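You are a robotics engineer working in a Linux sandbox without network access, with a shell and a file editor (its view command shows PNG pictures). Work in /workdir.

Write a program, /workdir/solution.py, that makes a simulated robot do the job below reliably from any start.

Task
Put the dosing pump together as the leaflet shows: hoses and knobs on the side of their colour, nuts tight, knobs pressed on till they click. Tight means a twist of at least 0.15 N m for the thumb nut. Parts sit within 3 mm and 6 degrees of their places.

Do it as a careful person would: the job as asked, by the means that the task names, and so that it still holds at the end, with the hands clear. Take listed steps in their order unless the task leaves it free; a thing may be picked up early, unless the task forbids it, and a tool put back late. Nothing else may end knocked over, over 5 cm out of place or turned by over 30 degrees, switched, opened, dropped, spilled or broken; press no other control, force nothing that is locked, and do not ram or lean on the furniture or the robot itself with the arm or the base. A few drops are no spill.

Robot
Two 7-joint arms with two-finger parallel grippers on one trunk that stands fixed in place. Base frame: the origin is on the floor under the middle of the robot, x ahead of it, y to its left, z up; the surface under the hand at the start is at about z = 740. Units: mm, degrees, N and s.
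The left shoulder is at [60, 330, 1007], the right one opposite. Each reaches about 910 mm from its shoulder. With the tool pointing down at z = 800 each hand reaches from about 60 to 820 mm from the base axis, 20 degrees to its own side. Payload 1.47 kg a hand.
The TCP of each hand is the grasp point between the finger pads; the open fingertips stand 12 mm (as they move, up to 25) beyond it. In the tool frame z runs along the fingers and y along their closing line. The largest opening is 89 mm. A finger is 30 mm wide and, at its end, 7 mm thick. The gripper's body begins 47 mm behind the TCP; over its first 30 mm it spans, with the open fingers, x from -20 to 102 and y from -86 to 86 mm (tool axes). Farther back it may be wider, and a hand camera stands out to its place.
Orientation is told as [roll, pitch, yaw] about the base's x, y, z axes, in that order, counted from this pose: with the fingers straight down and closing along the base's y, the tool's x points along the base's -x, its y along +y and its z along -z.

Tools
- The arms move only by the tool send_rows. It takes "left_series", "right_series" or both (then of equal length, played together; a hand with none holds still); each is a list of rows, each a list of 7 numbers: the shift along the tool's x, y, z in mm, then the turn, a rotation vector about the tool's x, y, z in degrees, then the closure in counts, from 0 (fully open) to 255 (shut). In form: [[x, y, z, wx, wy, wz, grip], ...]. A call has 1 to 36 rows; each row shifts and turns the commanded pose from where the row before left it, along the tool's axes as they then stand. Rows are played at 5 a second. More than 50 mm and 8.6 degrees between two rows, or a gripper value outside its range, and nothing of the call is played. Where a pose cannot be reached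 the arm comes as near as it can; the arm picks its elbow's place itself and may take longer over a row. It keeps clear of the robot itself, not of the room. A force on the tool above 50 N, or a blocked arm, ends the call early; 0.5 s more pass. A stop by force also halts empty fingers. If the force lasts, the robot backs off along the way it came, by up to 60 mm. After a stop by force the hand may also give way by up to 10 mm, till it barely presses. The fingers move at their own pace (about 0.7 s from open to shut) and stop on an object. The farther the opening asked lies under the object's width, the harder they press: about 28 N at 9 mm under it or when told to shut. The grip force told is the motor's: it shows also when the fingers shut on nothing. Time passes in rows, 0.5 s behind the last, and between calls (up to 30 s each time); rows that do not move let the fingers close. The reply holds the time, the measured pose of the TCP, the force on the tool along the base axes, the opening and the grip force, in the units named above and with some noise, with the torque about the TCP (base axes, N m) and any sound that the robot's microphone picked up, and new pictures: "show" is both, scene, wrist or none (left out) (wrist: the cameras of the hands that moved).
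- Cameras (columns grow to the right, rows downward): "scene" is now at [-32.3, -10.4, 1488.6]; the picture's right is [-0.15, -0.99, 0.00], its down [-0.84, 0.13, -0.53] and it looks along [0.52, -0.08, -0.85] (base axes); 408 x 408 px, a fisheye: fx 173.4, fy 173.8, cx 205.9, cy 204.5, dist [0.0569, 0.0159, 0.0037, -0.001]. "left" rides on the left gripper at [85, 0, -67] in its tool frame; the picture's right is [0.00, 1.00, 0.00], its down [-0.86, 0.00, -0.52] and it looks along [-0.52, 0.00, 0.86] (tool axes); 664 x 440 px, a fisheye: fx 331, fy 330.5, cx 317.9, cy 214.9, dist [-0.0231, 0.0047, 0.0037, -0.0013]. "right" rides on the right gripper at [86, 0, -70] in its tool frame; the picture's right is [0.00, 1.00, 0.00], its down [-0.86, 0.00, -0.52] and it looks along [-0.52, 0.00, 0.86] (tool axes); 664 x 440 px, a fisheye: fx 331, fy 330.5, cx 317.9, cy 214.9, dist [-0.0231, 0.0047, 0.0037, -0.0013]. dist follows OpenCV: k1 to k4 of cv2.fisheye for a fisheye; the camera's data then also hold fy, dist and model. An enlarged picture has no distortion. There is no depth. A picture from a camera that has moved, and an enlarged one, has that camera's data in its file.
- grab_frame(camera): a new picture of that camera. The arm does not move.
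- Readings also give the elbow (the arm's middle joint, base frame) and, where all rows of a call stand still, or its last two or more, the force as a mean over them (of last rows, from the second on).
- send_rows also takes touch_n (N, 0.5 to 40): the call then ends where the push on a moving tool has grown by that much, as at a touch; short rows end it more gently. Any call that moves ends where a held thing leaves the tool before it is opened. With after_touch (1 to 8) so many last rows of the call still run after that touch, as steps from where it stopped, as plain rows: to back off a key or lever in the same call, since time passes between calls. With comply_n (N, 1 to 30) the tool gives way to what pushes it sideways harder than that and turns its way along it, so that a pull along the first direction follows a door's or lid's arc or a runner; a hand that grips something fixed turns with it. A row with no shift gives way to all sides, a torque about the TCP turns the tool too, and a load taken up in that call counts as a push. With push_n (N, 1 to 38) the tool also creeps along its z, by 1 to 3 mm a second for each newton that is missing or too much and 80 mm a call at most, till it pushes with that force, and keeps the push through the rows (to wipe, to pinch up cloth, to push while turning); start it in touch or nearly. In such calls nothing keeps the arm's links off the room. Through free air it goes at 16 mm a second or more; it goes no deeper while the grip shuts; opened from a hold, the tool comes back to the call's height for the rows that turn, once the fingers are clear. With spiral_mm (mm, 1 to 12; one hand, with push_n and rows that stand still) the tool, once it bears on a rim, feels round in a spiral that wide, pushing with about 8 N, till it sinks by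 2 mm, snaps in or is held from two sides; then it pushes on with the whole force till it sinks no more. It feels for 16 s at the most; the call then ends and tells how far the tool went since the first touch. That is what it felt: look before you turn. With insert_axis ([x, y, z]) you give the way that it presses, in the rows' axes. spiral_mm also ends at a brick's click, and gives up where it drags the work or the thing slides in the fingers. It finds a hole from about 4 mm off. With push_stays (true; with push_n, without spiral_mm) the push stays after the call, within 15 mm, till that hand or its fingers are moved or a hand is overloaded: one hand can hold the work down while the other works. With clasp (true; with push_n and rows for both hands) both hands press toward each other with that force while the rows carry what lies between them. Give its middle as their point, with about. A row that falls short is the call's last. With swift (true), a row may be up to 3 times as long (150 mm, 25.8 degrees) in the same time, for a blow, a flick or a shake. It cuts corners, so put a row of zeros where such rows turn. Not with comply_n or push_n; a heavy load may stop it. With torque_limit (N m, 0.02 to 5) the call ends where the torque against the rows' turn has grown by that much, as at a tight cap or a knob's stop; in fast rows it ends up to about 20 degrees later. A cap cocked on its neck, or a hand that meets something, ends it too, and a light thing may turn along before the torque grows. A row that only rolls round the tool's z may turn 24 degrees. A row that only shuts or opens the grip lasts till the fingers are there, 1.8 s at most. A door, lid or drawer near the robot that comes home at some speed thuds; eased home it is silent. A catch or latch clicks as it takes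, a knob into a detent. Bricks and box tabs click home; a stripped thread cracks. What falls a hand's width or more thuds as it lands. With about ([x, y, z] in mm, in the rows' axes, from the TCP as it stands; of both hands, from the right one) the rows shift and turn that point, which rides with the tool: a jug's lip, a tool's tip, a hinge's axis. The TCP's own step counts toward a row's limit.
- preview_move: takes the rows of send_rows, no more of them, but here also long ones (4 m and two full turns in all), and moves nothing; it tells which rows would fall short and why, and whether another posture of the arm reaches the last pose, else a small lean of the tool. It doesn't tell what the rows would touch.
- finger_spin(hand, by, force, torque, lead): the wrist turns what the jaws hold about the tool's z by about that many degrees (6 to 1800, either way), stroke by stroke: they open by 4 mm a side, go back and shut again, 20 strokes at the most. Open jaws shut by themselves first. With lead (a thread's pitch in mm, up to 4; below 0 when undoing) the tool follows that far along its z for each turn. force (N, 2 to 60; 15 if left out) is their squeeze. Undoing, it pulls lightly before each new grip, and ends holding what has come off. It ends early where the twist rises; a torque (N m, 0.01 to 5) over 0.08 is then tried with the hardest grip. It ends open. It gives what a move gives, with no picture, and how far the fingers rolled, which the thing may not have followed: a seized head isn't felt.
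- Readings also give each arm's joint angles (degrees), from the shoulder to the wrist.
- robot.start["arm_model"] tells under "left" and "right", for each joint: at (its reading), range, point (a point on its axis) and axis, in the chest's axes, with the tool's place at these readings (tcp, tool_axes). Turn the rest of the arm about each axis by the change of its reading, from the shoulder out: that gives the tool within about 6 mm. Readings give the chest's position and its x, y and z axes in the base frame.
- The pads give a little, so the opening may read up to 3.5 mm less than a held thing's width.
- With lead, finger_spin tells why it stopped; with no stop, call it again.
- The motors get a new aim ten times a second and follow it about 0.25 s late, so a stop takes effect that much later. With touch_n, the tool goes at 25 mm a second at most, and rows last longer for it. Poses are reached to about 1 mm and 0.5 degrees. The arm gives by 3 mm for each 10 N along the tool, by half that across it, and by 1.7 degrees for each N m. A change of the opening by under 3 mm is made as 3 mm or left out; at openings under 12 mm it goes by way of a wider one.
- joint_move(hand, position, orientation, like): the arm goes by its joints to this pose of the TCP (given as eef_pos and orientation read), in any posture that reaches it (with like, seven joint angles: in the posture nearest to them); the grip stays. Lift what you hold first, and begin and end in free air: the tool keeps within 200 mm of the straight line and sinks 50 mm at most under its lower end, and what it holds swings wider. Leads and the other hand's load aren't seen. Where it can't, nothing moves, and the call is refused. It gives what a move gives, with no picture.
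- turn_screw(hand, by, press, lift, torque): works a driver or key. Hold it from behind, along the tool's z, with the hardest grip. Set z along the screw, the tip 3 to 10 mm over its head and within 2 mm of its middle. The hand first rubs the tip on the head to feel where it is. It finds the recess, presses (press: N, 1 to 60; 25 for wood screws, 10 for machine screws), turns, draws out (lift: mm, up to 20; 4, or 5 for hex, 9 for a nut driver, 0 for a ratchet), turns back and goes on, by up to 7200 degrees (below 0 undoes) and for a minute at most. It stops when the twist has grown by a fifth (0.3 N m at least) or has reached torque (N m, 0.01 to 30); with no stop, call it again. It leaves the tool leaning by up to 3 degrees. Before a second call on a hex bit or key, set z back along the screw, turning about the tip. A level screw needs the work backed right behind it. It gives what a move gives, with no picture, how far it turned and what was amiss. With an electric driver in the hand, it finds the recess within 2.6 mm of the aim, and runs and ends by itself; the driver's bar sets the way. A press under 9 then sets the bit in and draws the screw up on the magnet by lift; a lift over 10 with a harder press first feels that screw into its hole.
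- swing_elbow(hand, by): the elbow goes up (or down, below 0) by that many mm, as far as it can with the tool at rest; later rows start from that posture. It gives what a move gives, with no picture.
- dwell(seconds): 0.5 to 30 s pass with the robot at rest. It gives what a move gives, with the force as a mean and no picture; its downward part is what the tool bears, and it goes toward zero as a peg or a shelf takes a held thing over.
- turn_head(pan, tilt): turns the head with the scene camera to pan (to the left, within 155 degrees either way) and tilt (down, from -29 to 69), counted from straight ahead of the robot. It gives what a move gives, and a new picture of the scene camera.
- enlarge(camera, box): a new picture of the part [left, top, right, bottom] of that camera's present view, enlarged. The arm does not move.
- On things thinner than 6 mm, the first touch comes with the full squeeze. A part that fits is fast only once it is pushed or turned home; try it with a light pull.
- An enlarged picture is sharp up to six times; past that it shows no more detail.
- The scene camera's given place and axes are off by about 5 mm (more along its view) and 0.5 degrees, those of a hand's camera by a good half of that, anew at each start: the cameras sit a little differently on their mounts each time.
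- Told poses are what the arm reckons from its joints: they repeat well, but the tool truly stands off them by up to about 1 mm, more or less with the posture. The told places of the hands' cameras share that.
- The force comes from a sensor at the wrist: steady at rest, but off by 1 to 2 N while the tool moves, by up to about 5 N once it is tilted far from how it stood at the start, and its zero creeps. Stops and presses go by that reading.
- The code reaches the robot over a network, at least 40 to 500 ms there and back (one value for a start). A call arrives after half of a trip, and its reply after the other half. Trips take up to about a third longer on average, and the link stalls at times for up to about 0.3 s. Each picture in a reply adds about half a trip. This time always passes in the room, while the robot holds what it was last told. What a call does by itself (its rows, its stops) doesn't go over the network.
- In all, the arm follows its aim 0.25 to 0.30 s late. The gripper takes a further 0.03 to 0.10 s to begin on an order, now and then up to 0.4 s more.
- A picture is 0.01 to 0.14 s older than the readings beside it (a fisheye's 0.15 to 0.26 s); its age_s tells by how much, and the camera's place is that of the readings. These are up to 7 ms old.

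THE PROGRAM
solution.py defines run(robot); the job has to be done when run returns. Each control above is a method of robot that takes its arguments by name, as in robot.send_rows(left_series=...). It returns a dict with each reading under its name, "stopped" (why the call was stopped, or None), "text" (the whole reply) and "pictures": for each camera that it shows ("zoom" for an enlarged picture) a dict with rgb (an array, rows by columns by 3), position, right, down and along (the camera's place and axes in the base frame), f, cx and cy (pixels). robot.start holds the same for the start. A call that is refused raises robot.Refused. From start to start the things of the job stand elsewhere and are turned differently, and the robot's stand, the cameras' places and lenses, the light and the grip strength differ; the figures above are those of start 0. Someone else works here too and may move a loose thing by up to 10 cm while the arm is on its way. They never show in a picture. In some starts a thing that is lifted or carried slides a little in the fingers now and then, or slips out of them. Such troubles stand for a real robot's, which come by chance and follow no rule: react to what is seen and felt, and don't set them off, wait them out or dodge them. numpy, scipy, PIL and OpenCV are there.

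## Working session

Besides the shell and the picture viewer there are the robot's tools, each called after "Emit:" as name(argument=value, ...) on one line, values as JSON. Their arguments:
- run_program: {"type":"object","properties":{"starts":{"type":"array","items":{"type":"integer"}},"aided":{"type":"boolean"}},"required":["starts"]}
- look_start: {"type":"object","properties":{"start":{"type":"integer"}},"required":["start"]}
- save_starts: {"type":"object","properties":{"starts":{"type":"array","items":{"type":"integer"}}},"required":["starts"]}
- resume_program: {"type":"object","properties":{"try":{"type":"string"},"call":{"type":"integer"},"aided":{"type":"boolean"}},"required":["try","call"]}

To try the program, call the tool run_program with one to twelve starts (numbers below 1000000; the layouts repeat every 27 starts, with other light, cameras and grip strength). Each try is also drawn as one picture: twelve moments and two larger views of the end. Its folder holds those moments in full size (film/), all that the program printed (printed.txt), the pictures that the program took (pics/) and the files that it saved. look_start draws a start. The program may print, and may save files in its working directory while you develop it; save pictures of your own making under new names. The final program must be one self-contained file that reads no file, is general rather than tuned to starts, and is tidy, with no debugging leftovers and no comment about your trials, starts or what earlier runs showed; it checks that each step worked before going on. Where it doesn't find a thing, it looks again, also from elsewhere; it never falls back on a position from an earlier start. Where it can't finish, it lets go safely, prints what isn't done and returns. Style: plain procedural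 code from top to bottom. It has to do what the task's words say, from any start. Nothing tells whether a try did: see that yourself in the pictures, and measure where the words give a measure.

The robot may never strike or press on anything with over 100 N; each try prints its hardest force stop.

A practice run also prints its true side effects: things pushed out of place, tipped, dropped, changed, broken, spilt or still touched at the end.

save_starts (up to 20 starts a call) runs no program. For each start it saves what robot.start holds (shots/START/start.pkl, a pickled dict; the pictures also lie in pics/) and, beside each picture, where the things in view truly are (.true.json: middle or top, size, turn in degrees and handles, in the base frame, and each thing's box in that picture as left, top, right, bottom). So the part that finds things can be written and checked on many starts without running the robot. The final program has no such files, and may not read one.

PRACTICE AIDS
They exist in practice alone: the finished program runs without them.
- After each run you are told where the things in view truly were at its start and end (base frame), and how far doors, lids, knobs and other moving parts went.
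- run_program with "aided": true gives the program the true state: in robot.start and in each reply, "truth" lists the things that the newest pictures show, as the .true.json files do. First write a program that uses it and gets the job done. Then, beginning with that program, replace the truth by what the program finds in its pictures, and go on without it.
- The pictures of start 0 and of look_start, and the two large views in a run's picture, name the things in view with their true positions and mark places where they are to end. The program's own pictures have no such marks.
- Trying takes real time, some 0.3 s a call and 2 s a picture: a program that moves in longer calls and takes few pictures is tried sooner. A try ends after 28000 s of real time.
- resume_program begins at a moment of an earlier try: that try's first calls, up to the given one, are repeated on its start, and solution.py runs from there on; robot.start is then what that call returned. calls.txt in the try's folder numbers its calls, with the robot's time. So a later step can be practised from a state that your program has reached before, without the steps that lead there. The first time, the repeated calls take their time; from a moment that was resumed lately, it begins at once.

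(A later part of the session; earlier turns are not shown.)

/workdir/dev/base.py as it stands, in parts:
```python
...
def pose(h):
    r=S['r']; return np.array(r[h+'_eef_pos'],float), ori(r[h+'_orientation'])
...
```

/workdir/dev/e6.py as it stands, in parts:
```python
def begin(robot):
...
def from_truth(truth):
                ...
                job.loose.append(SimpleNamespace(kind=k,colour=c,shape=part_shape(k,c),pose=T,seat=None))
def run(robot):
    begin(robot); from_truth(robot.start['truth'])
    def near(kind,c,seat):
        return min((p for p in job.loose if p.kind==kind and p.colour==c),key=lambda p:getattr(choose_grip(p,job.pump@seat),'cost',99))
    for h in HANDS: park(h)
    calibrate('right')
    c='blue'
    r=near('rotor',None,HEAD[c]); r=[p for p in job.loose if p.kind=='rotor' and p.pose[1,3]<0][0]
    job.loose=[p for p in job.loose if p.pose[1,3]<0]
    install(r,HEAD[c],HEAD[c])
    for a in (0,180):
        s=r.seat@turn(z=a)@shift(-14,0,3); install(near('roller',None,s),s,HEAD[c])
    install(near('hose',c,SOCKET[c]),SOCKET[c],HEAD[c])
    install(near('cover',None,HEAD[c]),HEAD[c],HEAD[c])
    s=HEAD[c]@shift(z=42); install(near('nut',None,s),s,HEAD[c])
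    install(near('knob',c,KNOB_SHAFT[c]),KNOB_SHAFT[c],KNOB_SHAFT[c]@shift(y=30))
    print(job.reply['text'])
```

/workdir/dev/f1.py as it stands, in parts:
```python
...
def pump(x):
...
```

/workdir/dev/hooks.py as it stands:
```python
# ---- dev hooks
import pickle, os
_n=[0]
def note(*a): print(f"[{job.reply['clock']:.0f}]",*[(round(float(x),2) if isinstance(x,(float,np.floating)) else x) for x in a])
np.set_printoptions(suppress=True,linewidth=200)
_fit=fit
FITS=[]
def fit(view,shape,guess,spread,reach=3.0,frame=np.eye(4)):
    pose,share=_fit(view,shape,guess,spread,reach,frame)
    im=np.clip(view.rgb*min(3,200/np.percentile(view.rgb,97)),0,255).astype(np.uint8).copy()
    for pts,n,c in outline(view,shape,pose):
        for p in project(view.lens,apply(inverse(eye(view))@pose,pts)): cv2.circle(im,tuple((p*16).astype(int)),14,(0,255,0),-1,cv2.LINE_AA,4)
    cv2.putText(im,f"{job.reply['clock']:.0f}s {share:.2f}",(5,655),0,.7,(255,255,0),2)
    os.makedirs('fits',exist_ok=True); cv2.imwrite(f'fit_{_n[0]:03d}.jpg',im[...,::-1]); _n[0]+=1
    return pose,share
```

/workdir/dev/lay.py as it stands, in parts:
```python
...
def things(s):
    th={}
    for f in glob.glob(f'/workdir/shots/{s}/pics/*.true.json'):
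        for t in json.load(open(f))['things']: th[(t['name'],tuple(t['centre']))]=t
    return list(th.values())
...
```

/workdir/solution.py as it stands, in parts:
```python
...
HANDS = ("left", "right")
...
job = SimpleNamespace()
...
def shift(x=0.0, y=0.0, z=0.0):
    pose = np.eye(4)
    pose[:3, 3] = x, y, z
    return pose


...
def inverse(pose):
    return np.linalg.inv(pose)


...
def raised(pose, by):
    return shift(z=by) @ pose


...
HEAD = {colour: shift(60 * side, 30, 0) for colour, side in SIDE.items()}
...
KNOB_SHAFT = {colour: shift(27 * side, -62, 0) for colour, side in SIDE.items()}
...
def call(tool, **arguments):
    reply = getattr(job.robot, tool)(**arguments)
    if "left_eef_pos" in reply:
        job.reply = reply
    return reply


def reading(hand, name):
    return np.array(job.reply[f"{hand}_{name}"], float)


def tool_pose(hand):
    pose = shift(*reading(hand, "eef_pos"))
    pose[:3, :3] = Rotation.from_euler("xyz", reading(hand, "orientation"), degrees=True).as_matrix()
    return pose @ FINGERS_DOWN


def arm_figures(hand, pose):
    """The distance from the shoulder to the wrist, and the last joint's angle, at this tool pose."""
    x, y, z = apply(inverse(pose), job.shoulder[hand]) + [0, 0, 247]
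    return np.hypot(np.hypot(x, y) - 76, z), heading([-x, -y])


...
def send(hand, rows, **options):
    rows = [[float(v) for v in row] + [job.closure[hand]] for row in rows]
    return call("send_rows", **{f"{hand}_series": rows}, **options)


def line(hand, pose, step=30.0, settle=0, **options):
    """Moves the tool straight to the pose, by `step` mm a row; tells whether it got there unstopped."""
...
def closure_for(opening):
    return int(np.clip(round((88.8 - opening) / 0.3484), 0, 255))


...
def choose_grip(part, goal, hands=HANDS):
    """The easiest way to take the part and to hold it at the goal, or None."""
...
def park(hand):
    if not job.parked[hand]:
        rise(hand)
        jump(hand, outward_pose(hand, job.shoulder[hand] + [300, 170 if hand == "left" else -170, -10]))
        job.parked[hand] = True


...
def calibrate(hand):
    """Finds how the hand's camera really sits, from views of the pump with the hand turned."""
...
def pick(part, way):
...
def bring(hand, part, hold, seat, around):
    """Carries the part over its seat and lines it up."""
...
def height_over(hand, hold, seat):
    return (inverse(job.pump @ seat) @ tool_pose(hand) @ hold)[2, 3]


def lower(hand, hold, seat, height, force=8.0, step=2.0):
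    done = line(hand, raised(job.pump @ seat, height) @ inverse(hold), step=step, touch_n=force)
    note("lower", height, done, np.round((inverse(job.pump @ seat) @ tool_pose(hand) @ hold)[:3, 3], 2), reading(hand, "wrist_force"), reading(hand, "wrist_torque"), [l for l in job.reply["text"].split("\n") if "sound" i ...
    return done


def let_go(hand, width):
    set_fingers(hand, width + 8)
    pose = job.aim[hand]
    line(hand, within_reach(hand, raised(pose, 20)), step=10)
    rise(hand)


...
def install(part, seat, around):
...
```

View /workdir/v1.png

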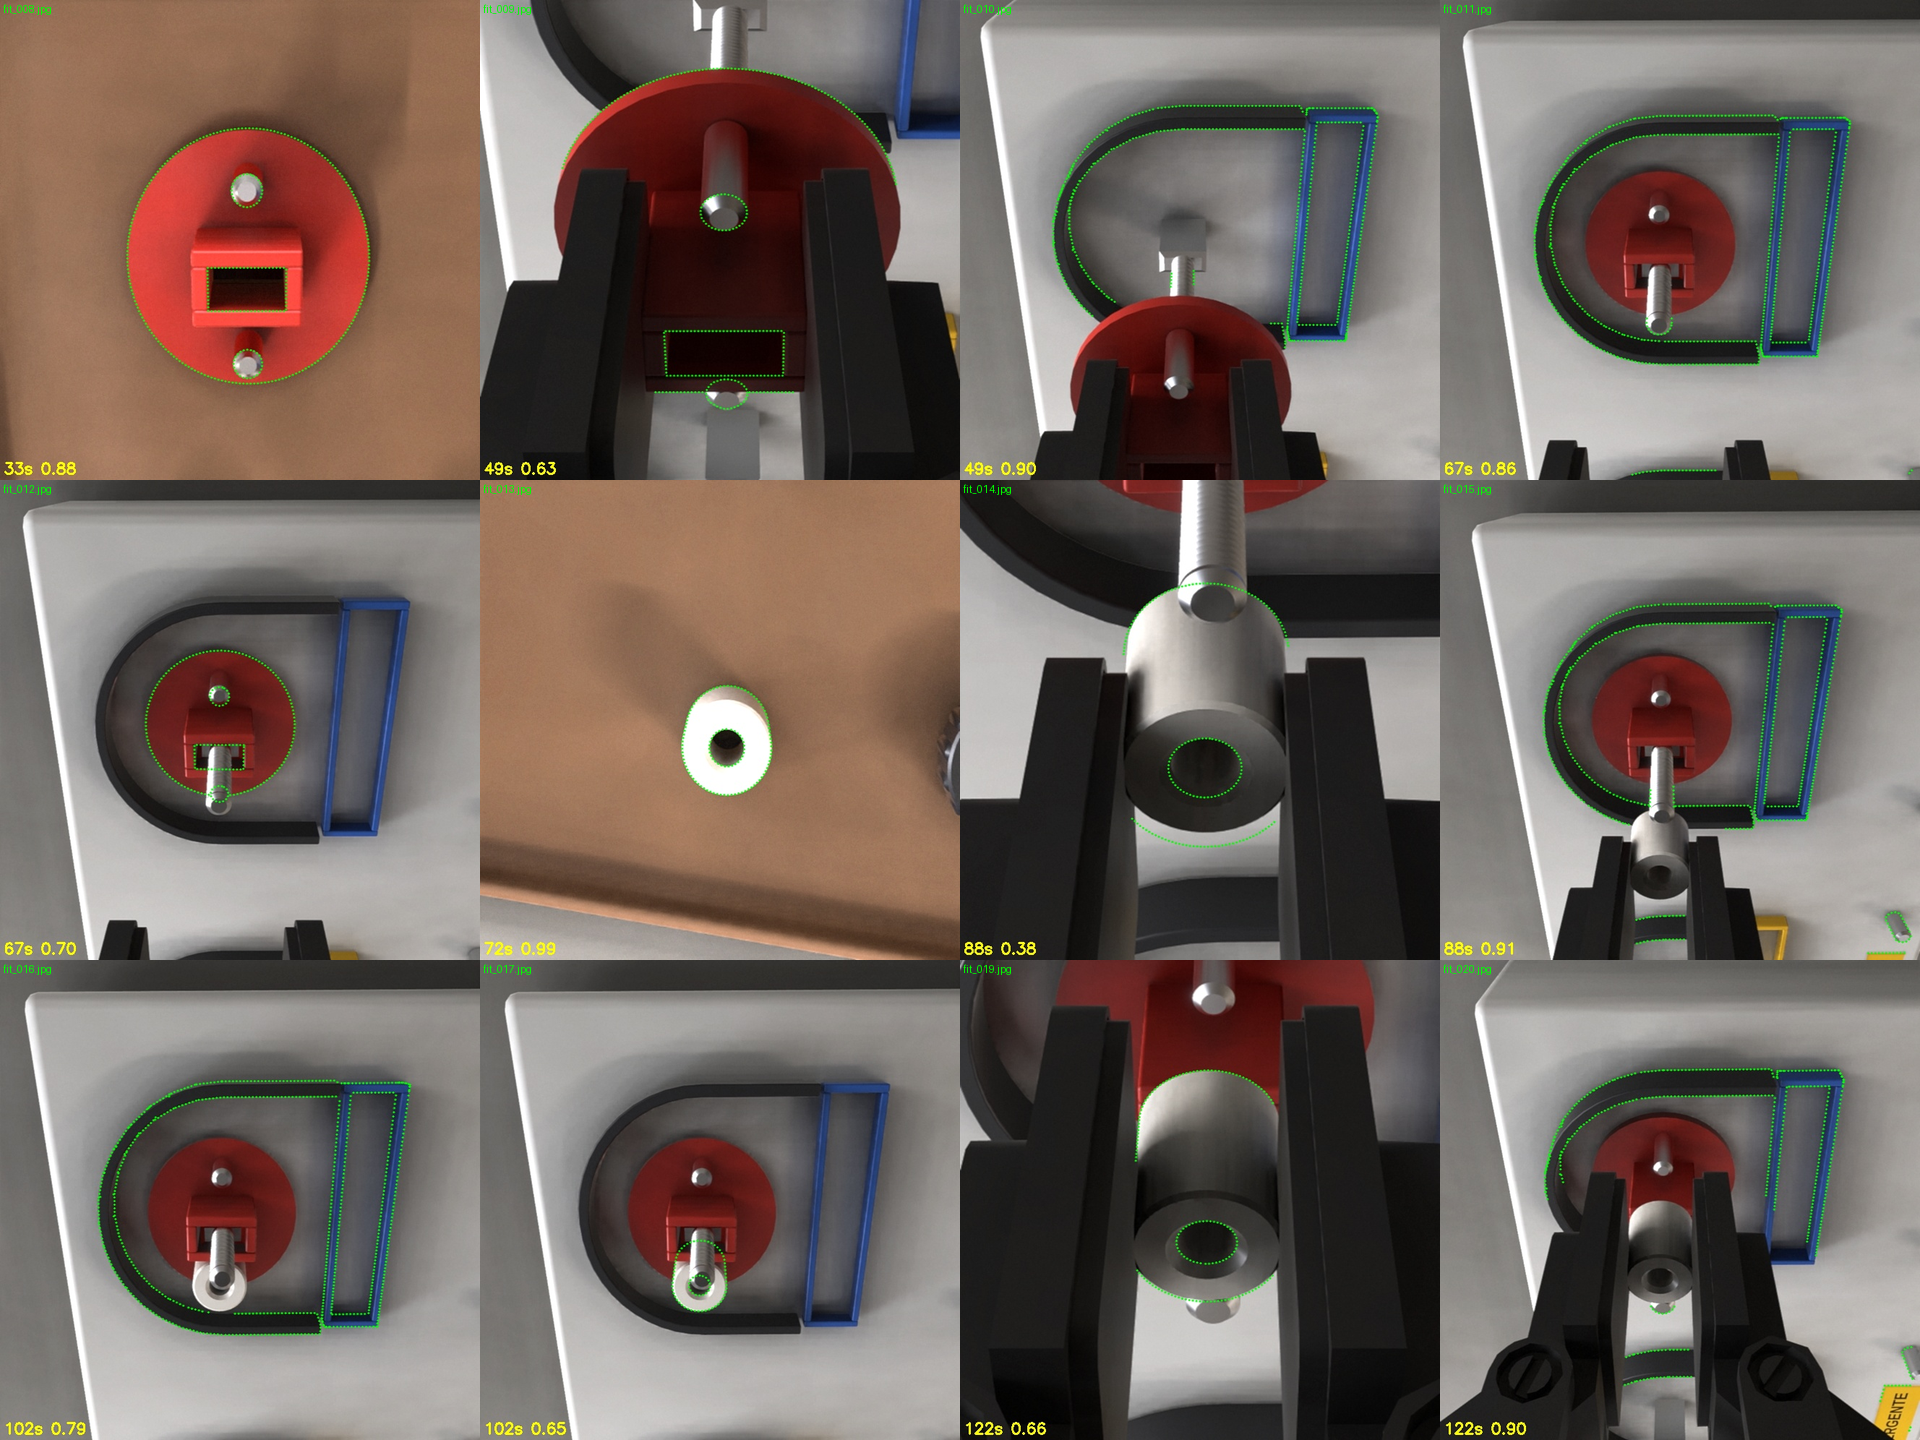

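View /workdir/v2.png

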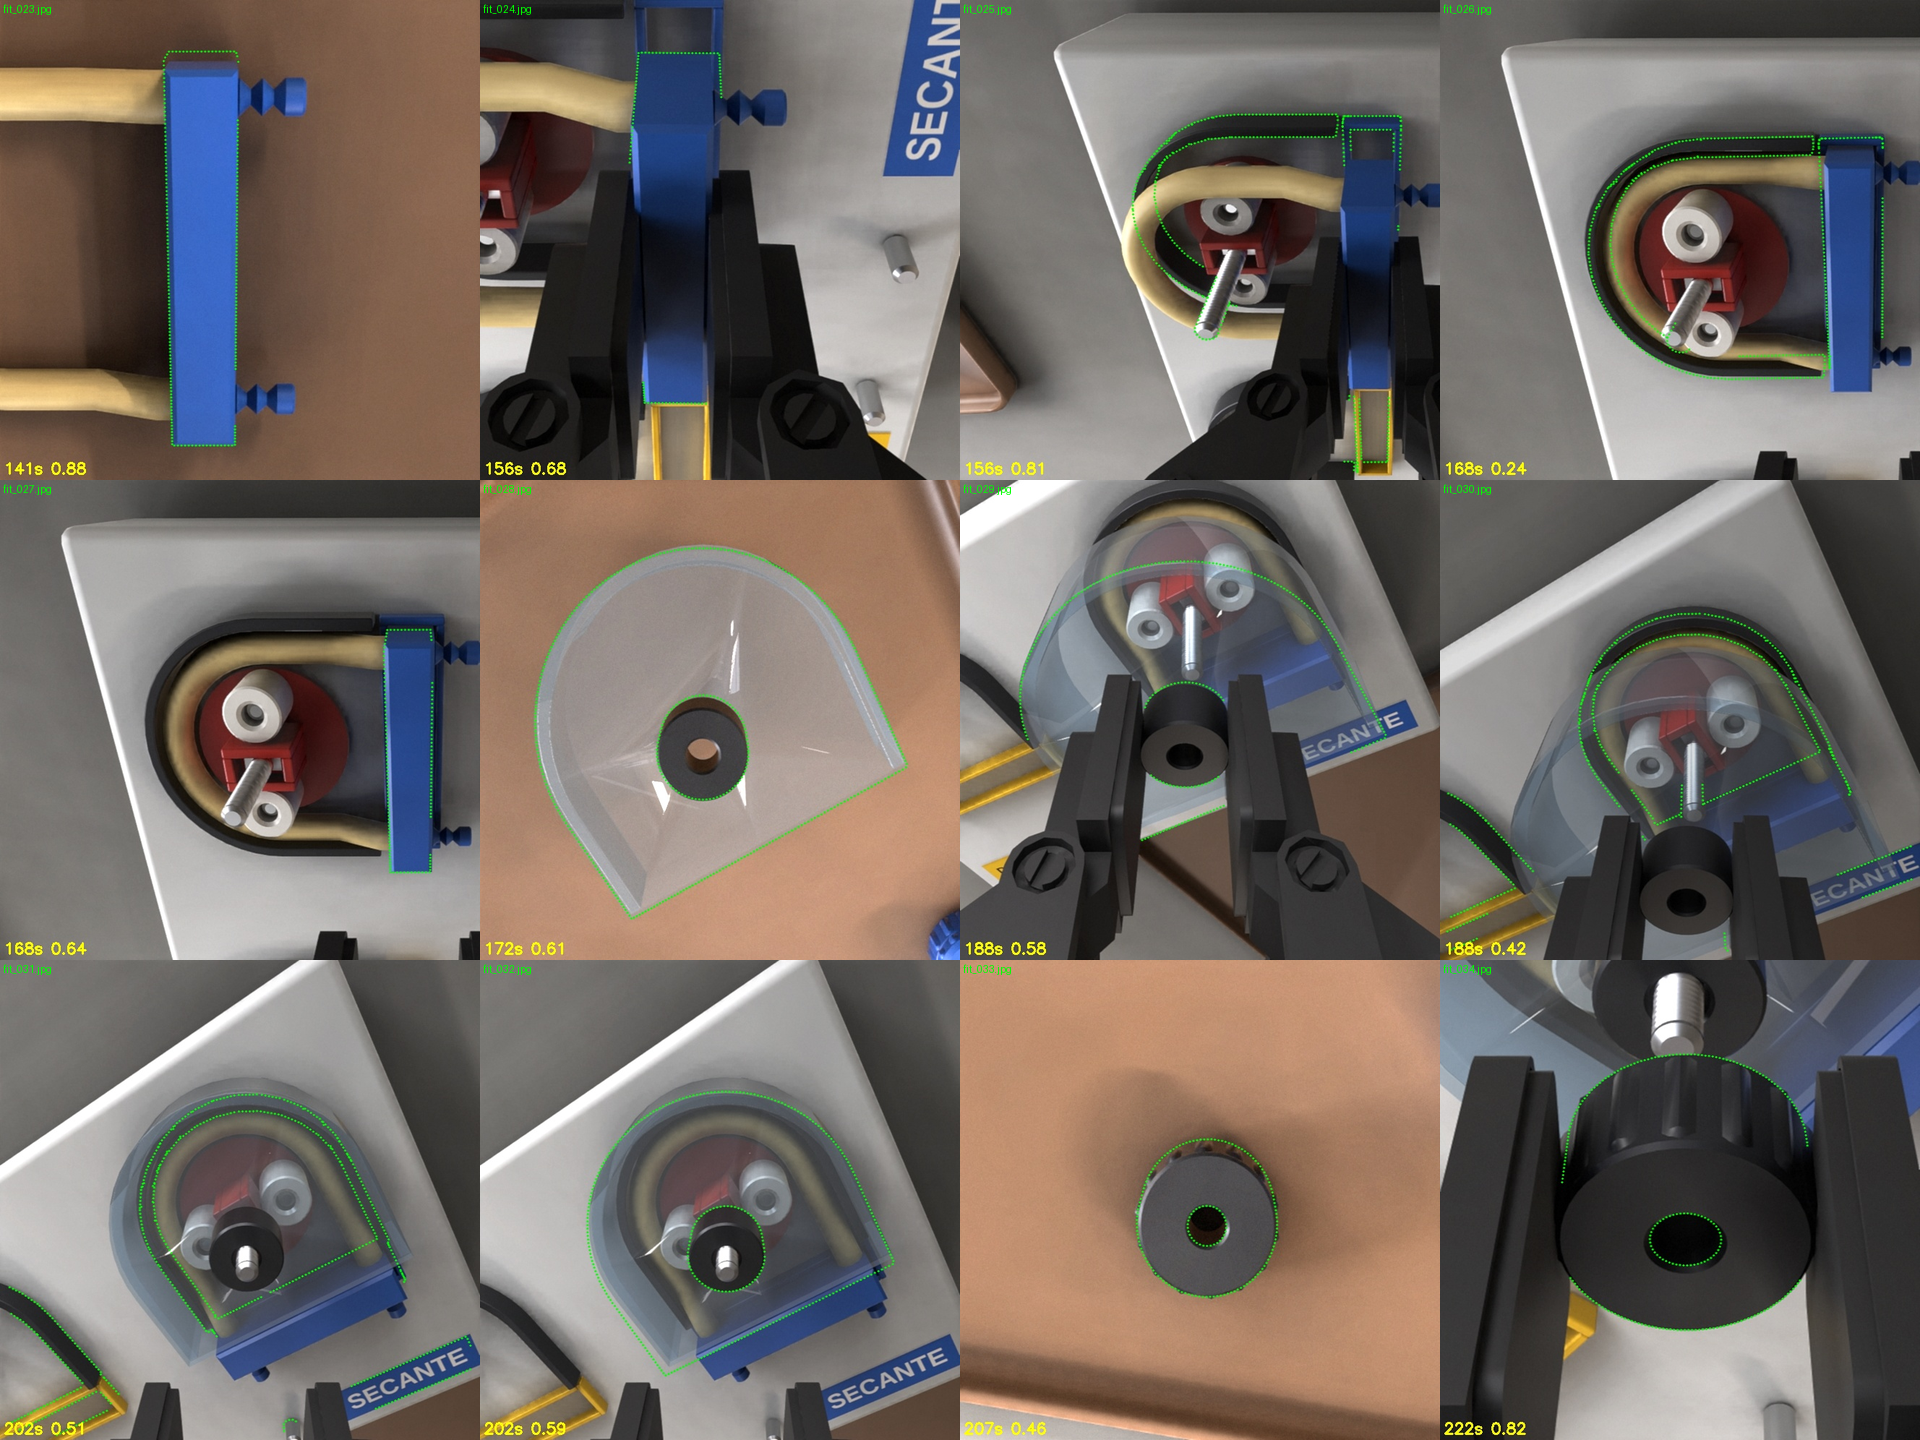

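View /workdir/v.png

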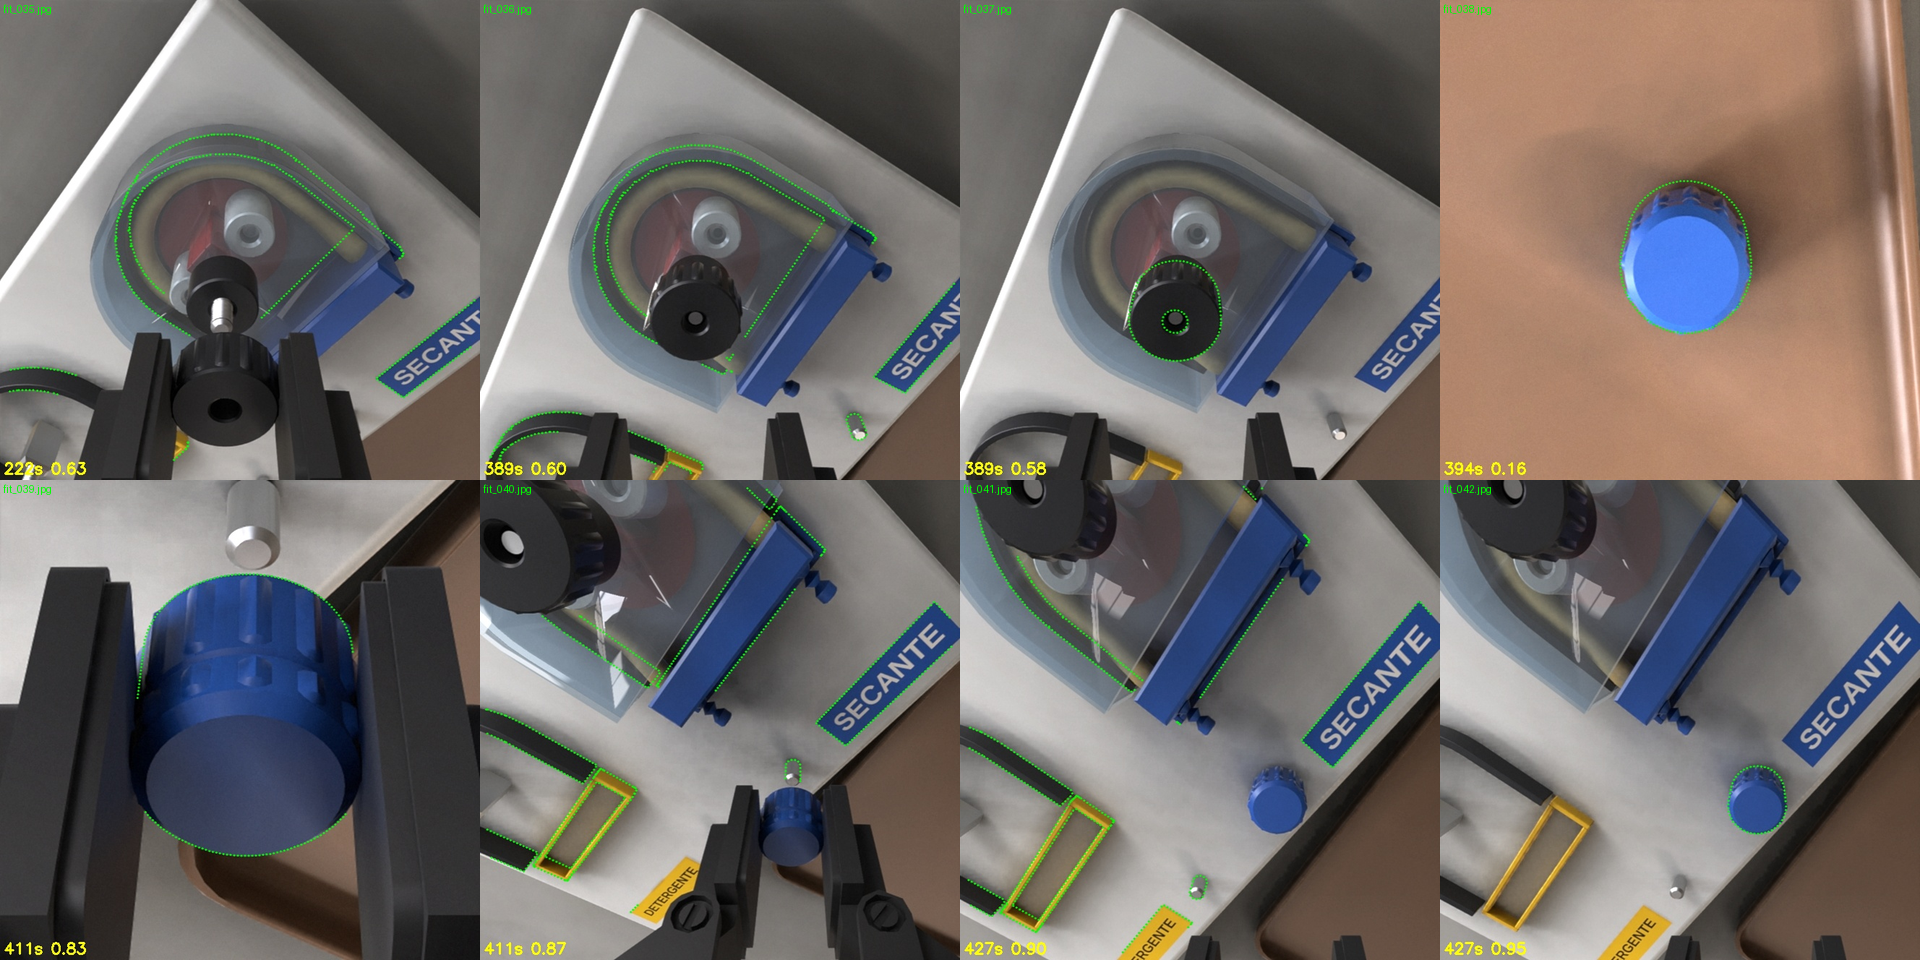

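```bash
cd /workdir; python3 dev/lay.py | head -27; python3 - <<'E'
import sys; sys.path.insert(0,'dev')
from lay import things
for t in things(5): print(t)
E
sed -n 195,215p runs/010_start5/calls.txt | cut -c1-200
```

```text
 0 [592.  54.]  -157 Yhead 661/709 Ysock 632/717 Yknob 572/698 | Bhead 588/591 Bsock 555/600 Bknob 535/647 | hose 557 cov 572 hose 569 cov 572 
 1 [578. -50.]   -14 Yhead 576/568 Ysock 592/539 Yknob 644/528 | Bhead 688/654 Bsock 702/628 Bknob 693/571 | hose 612 cov 621 hose 604 cov 633 
 2 [596. -93.]   -10 Yhead 616/556 Ysock 636/531 Yknob 692/530 | Bhead 724/653 Bsock 741/632 Bknob 737/578 | hose 636 cov 627 hose 595 cov 628 
 3 [596. -46.]    78 Yhead 654/546 Ysock 689/578 Yknob 722/640 | Bhead 605/625 Bsock 643/654 Bknob 703/672 | hose 565 cov 568 hose 549 cov 572 
 4 [540. -33.]    86 Yhead 613/506 Ysock 645/540 Yknob 669/602 | Bhead 545/579 Bsock 580/609 Bknob 641/631 | hose 564 cov 571 hose 549 cov 572 
 5 [544. -37.]    -6 Yhead 541/539 Ysock 563/513 Yknob 620/508 | Bhead 646/632 Bsock 664/609 Bknob 664/554 | hose 550 cov 573 hose 557 cov 570 
 6 [574. -87.]   -89 Yhead 650/622 Ysock 617/587 Yknob 597/526 | Bhead 724/575 Bsock 695/537 Bknob 635/501 | hose 578 cov 574 hose 545 cov 579 
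 7 [664. -85.]   102 Yhead 758/614 Ysock 784/654 Yknob 796/709 | Bhead 669/636 Bsock 698/675 Bknob 759/718 | hose 674 cov 675 hose 646 cov 689 
 8 [ 686. -145.]   -88 Yhead 774/699 Ysock 741/661 Yknob 721/601 | Bhead 847/670 Bsock 818/631 Bknob 757/586 | hose 690 cov 685 hose 646 cov 687 
 9 [612. -92.]   -41 Yhead 638/606 Ysock 634/568 Yknob 667/534 | Bhead 757/655 Bsock 754/621 Bknob 721/559 | hose 674 cov 675 hose 645 cov 677 
10 [571. -88.]  -180 Yhead 726/609 Ysock 702/624 Yknob 645/618 | Bhead 636/498 Bsock 608/517 Bknob 601/572 | hose 632 cov 631 hose 595 cov 628 
11 [499. -37.]  -164 Yhead 632/578 Ysock 600/588 Yknob 539/575 | Bhead 567/462 Bsock 532/475 Bknob 506/525 | hose 571 cov 559 hose 557 cov 563 
12 [733. -89.]   -92 Yhead 792/766 Ysock 756/730 Yknob 726/669 | Bhead 850/724 Bsock 816/685 Bknob 754/647 | hose 722 cov 724 hose 699 cov 739 
13 [561. -56.]   166 Yhead 699/598 Ysock 684/623 Yknob 636/633 | Bhead 592/507 Bsock 574/536 Bknob 585/597 | hose 564 cov 571 hose 555 cov 568 
14 [511. -89.]   -19 Yhead 549/497 Ysock 566/465 Yknob 620/448 | Bhead 660/575 Bsock 675/547 Bknob 667/488 | hose 579 cov 576 hose 553 cov 570 
15 [652.  11.]    29 Yhead 616/624 Ysock 651/623 Yknob 712/658 | Bhead 683/744 Bsock 715/743 Bknob 739/712 | hose 603 cov 620 hose 601 cov 622 
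16 [541. -14.]   161 Yhead 658/592 Ysock 647/621 Yknob 603/641 | Bhead 544/516 Bsock 531/549 Bknob 550/611 | hose 560 cov 570 hose 565 cov 567 
17 [591. -80.]    16 Yhead 612/534 Ysock 646/526 Yknob 707/553 | Bhead 685/651 Bsock 716/645 Bknob 737/607 | hose 626 cov 627 hose 590 cov 631 
18 [697. -44.]  -103 Yhead 752/759 Ysock 713/729 Yknob 671/668 | Bhead 787/689 Bsock 750/655 Bknob 689/633 | hose 658 cov 683 hose 648 cov 672 
19 [ 591. -146.]   164 Yhead 780/597 Ysock 764/617 Yknob 714/621 | Bhead 674/496 Bsock 655/520 Bknob 663/579 | hose 645 cov 642 hose 608 cov 637 
20 [510. -88.]   -82 Yhead 590/562 Ysock 562/526 Yknob 555/465 | Bhead 680/523 Bsock 656/484 Bknob 600/443 | hose 583 cov 583 hose 541 cov 585 
21 [534.  53.]   174 Yhead 616/634 Ysock 601/660 Yknob 552/673 | Bhead 509/546 Bsock 490/576 Bknob 501/637 | hose 557 cov 574 hose 571 cov 574 
22 [567.  51.]    76 Yhead 569/569 Ysock 606/596 Yknob 646/656 | Bhead 537/665 Bsock 576/688 Bknob 633/695 | hose 593 cov 628 hose 617 cov 622 
23 [592.   7.]   -56 Yhead 583/661 Ysock 564/621 Yknob 574/568 | Bhead 689/664 Bsock 674/624 Bknob 625/569 | hose 609 cov 621 hose 606 cov 620 
24 [565.   2.]    27 Yhead 547/549 Ysock 584/544 Yknob 645/574 | Bhead 610/668 Bsock 643/663 Bknob 669/628 | hose 611 cov 619 hose 606 cov 632 
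25 [669.  69.]    31 Yhead 604/670 Ysock 638/668 Yknob 699/701 | Bhead 677/790 Bsock 707/788 Bknob 729/755 | hose 696 cov 723 hose 716 cov 718 
26 [ 572. -108.]   -87 Yhead 657/609 Ysock 626/573 Yknob 611/512 | Bhead 737/569 Bsock 710/530 Bknob 650/491 | hose 579 cov 576 hose 545 cov 579 
{'name': 'dosing pump', 'centre': [544.0, -37.0, 792.0], 'size': [230.0, 160.0, 104.0], 'yaw': -6.0, 'tilt': 0, 'foot_top_z': [740.0, 844.0], 'box': [64, 129, 195, 301]}
{'name': 'pump rotor', 'centre': [513.0, 230.0, 756.0], 'size': [43.0, 43.0, 24.0], 'yaw': -92.0, 'tilt': 0, 'foot_top_z': [744.0, 768.0], 'box': [303, 177, 337, 209]}
{'name': 'pump roller', 'centre': [495.0, 295.0, 753.0], 'size': [15.0, 15.0, 18.0], 'yaw': -92.0, 'tilt': 0, 'foot_top_z': [744.0, 762.0], 'box': [368, 176, 382, 192]}
{'name': 'pump roller', 'centre': [545.0, 294.0, 753.0], 'size': [15.0, 15.0, 18.0], 'yaw': -92.0, 'tilt': 0, 'foot_top_z': [744.0, 762.0], 'box': [363, 210, 376, 227]}
{'name': 'yellow pump hose', 'centre': [630.0, 241.0, 755.0], 'size': [65.0, 91.0, 26.0], 'yaw': -92.0, 'tilt': 0, 'foot_top_z': [742.0, 768.0], 'box': [305, 243, 353, 289]}
{'name': 'pump cover', 'centre': [637.0, 356.0, 765.0], 'size': [78.0, 68.0, 42.0], 'yaw': -92.0, 'tilt': 0, 'foot_top_z': [744.0, 786.0], 'box': [378, 249, 439, 298]}
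{'name': 'pump rotor', 'centre': [515.0, -200.0, 756.0], 'size': [43.0, 43.0, 24.0], 'yaw': -90.0, 'tilt': 0, 'foot_top_z': [744.0, 768.0], 'box': [44, 187, 66, 212]}
{'name': 'pump roller', 'centre': [495.0, -265.0, 753.0], 'size': [15.0, 15.0, 18.0], 'yaw': -90.0, 'tilt': 0, 'foot_top_z': [744.0, 762.0], 'box': [21, 186, 33, 199]}
{'name': 'pump roller', 'centre': [545.0, -265.0, 753.0], 'size': [15.0, 15.0, 18.0], 'yaw': -90.0, 'tilt': 0, 'foot_top_z': [744.0, 762.0], 'box': [30, 212, 42, 225]}
{'name': 'blue pump hose', 'centre': [632.0, -215.0, 755.0], 'size': [65.0, 91.0, 26.0], 'yaw': -90.0, 'tilt': 0, 'foot_top_z': [742.0, 768.0], 'box': [49, 238, 89, 278]}
{'name': 'pump cover', 'centre': [635.0, -330.0, 765.0], 'size': [78.0, 68.0, 42.0], 'yaw': -90.0, 'tilt': 0, 'foot_top_z': [744.0, 786.0], 'box': [11, 239, 51, 279]}
{'name': 'thumb nut', 'centre': [501.0, 345.0, 750.0], 'size': [25.0, 25.0, 13.0], 'yaw': -92.0, 'tilt': 0, 'foot_top_z': [744.0, 757.0], 'box': [401, 178, 422, 198]}
{'name': 'yellow speed knob', 'centre': [538.0, 394.0, 753.0], 'size': [22.0, 22.0, 18.0], 'yaw': -92.0, 'tilt': 0, 'foot_top_z': [744.0, 762.0], 'box': [434, 204, 452, 223]}
{'name': 'thumb nut', 'centre': [500.0, -315.0, 750.0], 'size': [25.0, 25.0, 13.0], 'yaw': -90.0, 'tilt': 0, 'foot_top_z': [744.0, 757.0], 'box': [7, 188, 20, 203]}
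{'name': 'blue speed knob', 'centre': [535.0, -365.0, 753.0], 'size': [22.0, 22.0, 18.0], 'yaw': -90.0, 'tilt': 0, 'foot_top_z': [744.0, 762.0], 'box': [0, 207, 11, 220]}
{'name': 'brown rinse aid tray', 'centre': [580.0, -275.0, 746.0], 'size': [260.0, 240.0, 13.0], 'yaw': -90.0, 'tilt': 0, 'foot_top_z': [740.0, 753.0], 'box': [-15, 163, 110, 291]}
```

```bash
cd /workdir; cat > dev/e7.py <<'E'
def extra():
    std=('clock','left_','right_','chest','head pan','right joints','left joints')
    return [l for l in job.reply['text'].split('\n') if not l.startswith(std)]
def run(robot):
    begin(robot); from_truth(robot.start['truth'])
    for h in HANDS: park(h)
    calibrate('right')
    job.loose=[p for p in job.loose if p.pose[1,3]<0]
    c='blue'
    def get(k): return [p for p in job.loose if p.kind==k][0]
    part=get('knob'); seat=KNOB_SHAFT[c]
    way=choose_grip(part,job.pump@seat,('right',)); hand='right'
    hold=pick(part,way); hold=bring(hand,part,hold,seat,KNOB_SHAFT[c]@shift(y=30))
    for h in (6,4,2,0,-2,-4,-6,-9,-12,-15):
        done=line(hand,raised(job.pump@seat,h)@inverse(hold),step=1,settle=2)
        note('knob',h,done,height_over(hand,hold,seat),reading(hand,'wrist_force'),extra())
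        if not done or reading(hand,'wrist_force')[2]>35: break
    let_go(hand,way.width)
    part=get('cover'); install(part,HEAD[c],HEAD[c])
    part=get('nut'); seat=HEAD[c]@shift(z=42)
    way=choose_grip(part,job.pump@seat,('right',))
    hold=pick(part,way); hold=bring(hand,part,hold,seat,HEAD[c])
    lower(hand, hold, seat, 0, force=4, step=1)
    call('dwell',seconds=0.5); note(reading(hand,'wrist_force'),reading(hand,'wrist_torque'))
    for k in range(8):
        tw=job.reply['right_joint angles'][6]
        room=[l for l in job.reply['text'].split('\n') if 'allow' in l]
        tw=arm_figures(hand,job.aim[hand])[1]
        note('twist',tw,reading(hand,'joint angles'),room)
        back=-(150+(-1)*0-0)
        # go back to the stroke's start, open
        cur=reading(hand,'joint angles')[6]
        n=int(round((cur+156)/24)) if k else 0
        if n:
            job.closure[hand]=closure_for(33)
            rows=[[0]*6+[job.closure[hand]]]+[[0,0,0,0,0,-24,job.closure[hand]]]*n+[[0]*6+[job.closure[hand]]]+[[0]*6+[255]]
            call('send_rows',right_series=rows); job.closure[hand]=255
            note('back',n,reading(hand,'joint angles')[6],reading(hand,'opening'),reading(hand,'wrist_force'),reading(hand,'wrist_torque'),extra())
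        cur=reading(hand,'joint angles')[6]
        n=int(round((156-cur)/24))
        r=send(hand,[[0,0,24/360,0,0,24]]*n,torque_limit=0.1)
        note('fwd',n,reading(hand,'joint angles')[6],height_over(hand,hold,seat),reading(hand,'opening'),reading(hand,'wrist_force'),reading(hand,'wrist_torque'),extra())
        if r['stopped']: break
    for t in (0.2,0.3,0.45,0.7,1.0):
        reply=call("finger_spin", hand=hand, by=720, force=15, torque=t, lead=1.0)
        note('spin',t,extra(),height_over(hand,hold,seat),reading(hand,'wrist_torque'))
    job.aim[hand]=tool_pose(hand)
    let_go(hand,way.width)
E
python3 - <<'E'
s=open('/workdir/dev/e6.py').read()
open('/workdir/dev/aid.py','w').write(s[:s.index('def run(robot)')])
E
cat src/[a-y]_*.py dev/hooks.py dev/aid.py dev/e7.py > solution.py
```

```text
(no output)
```

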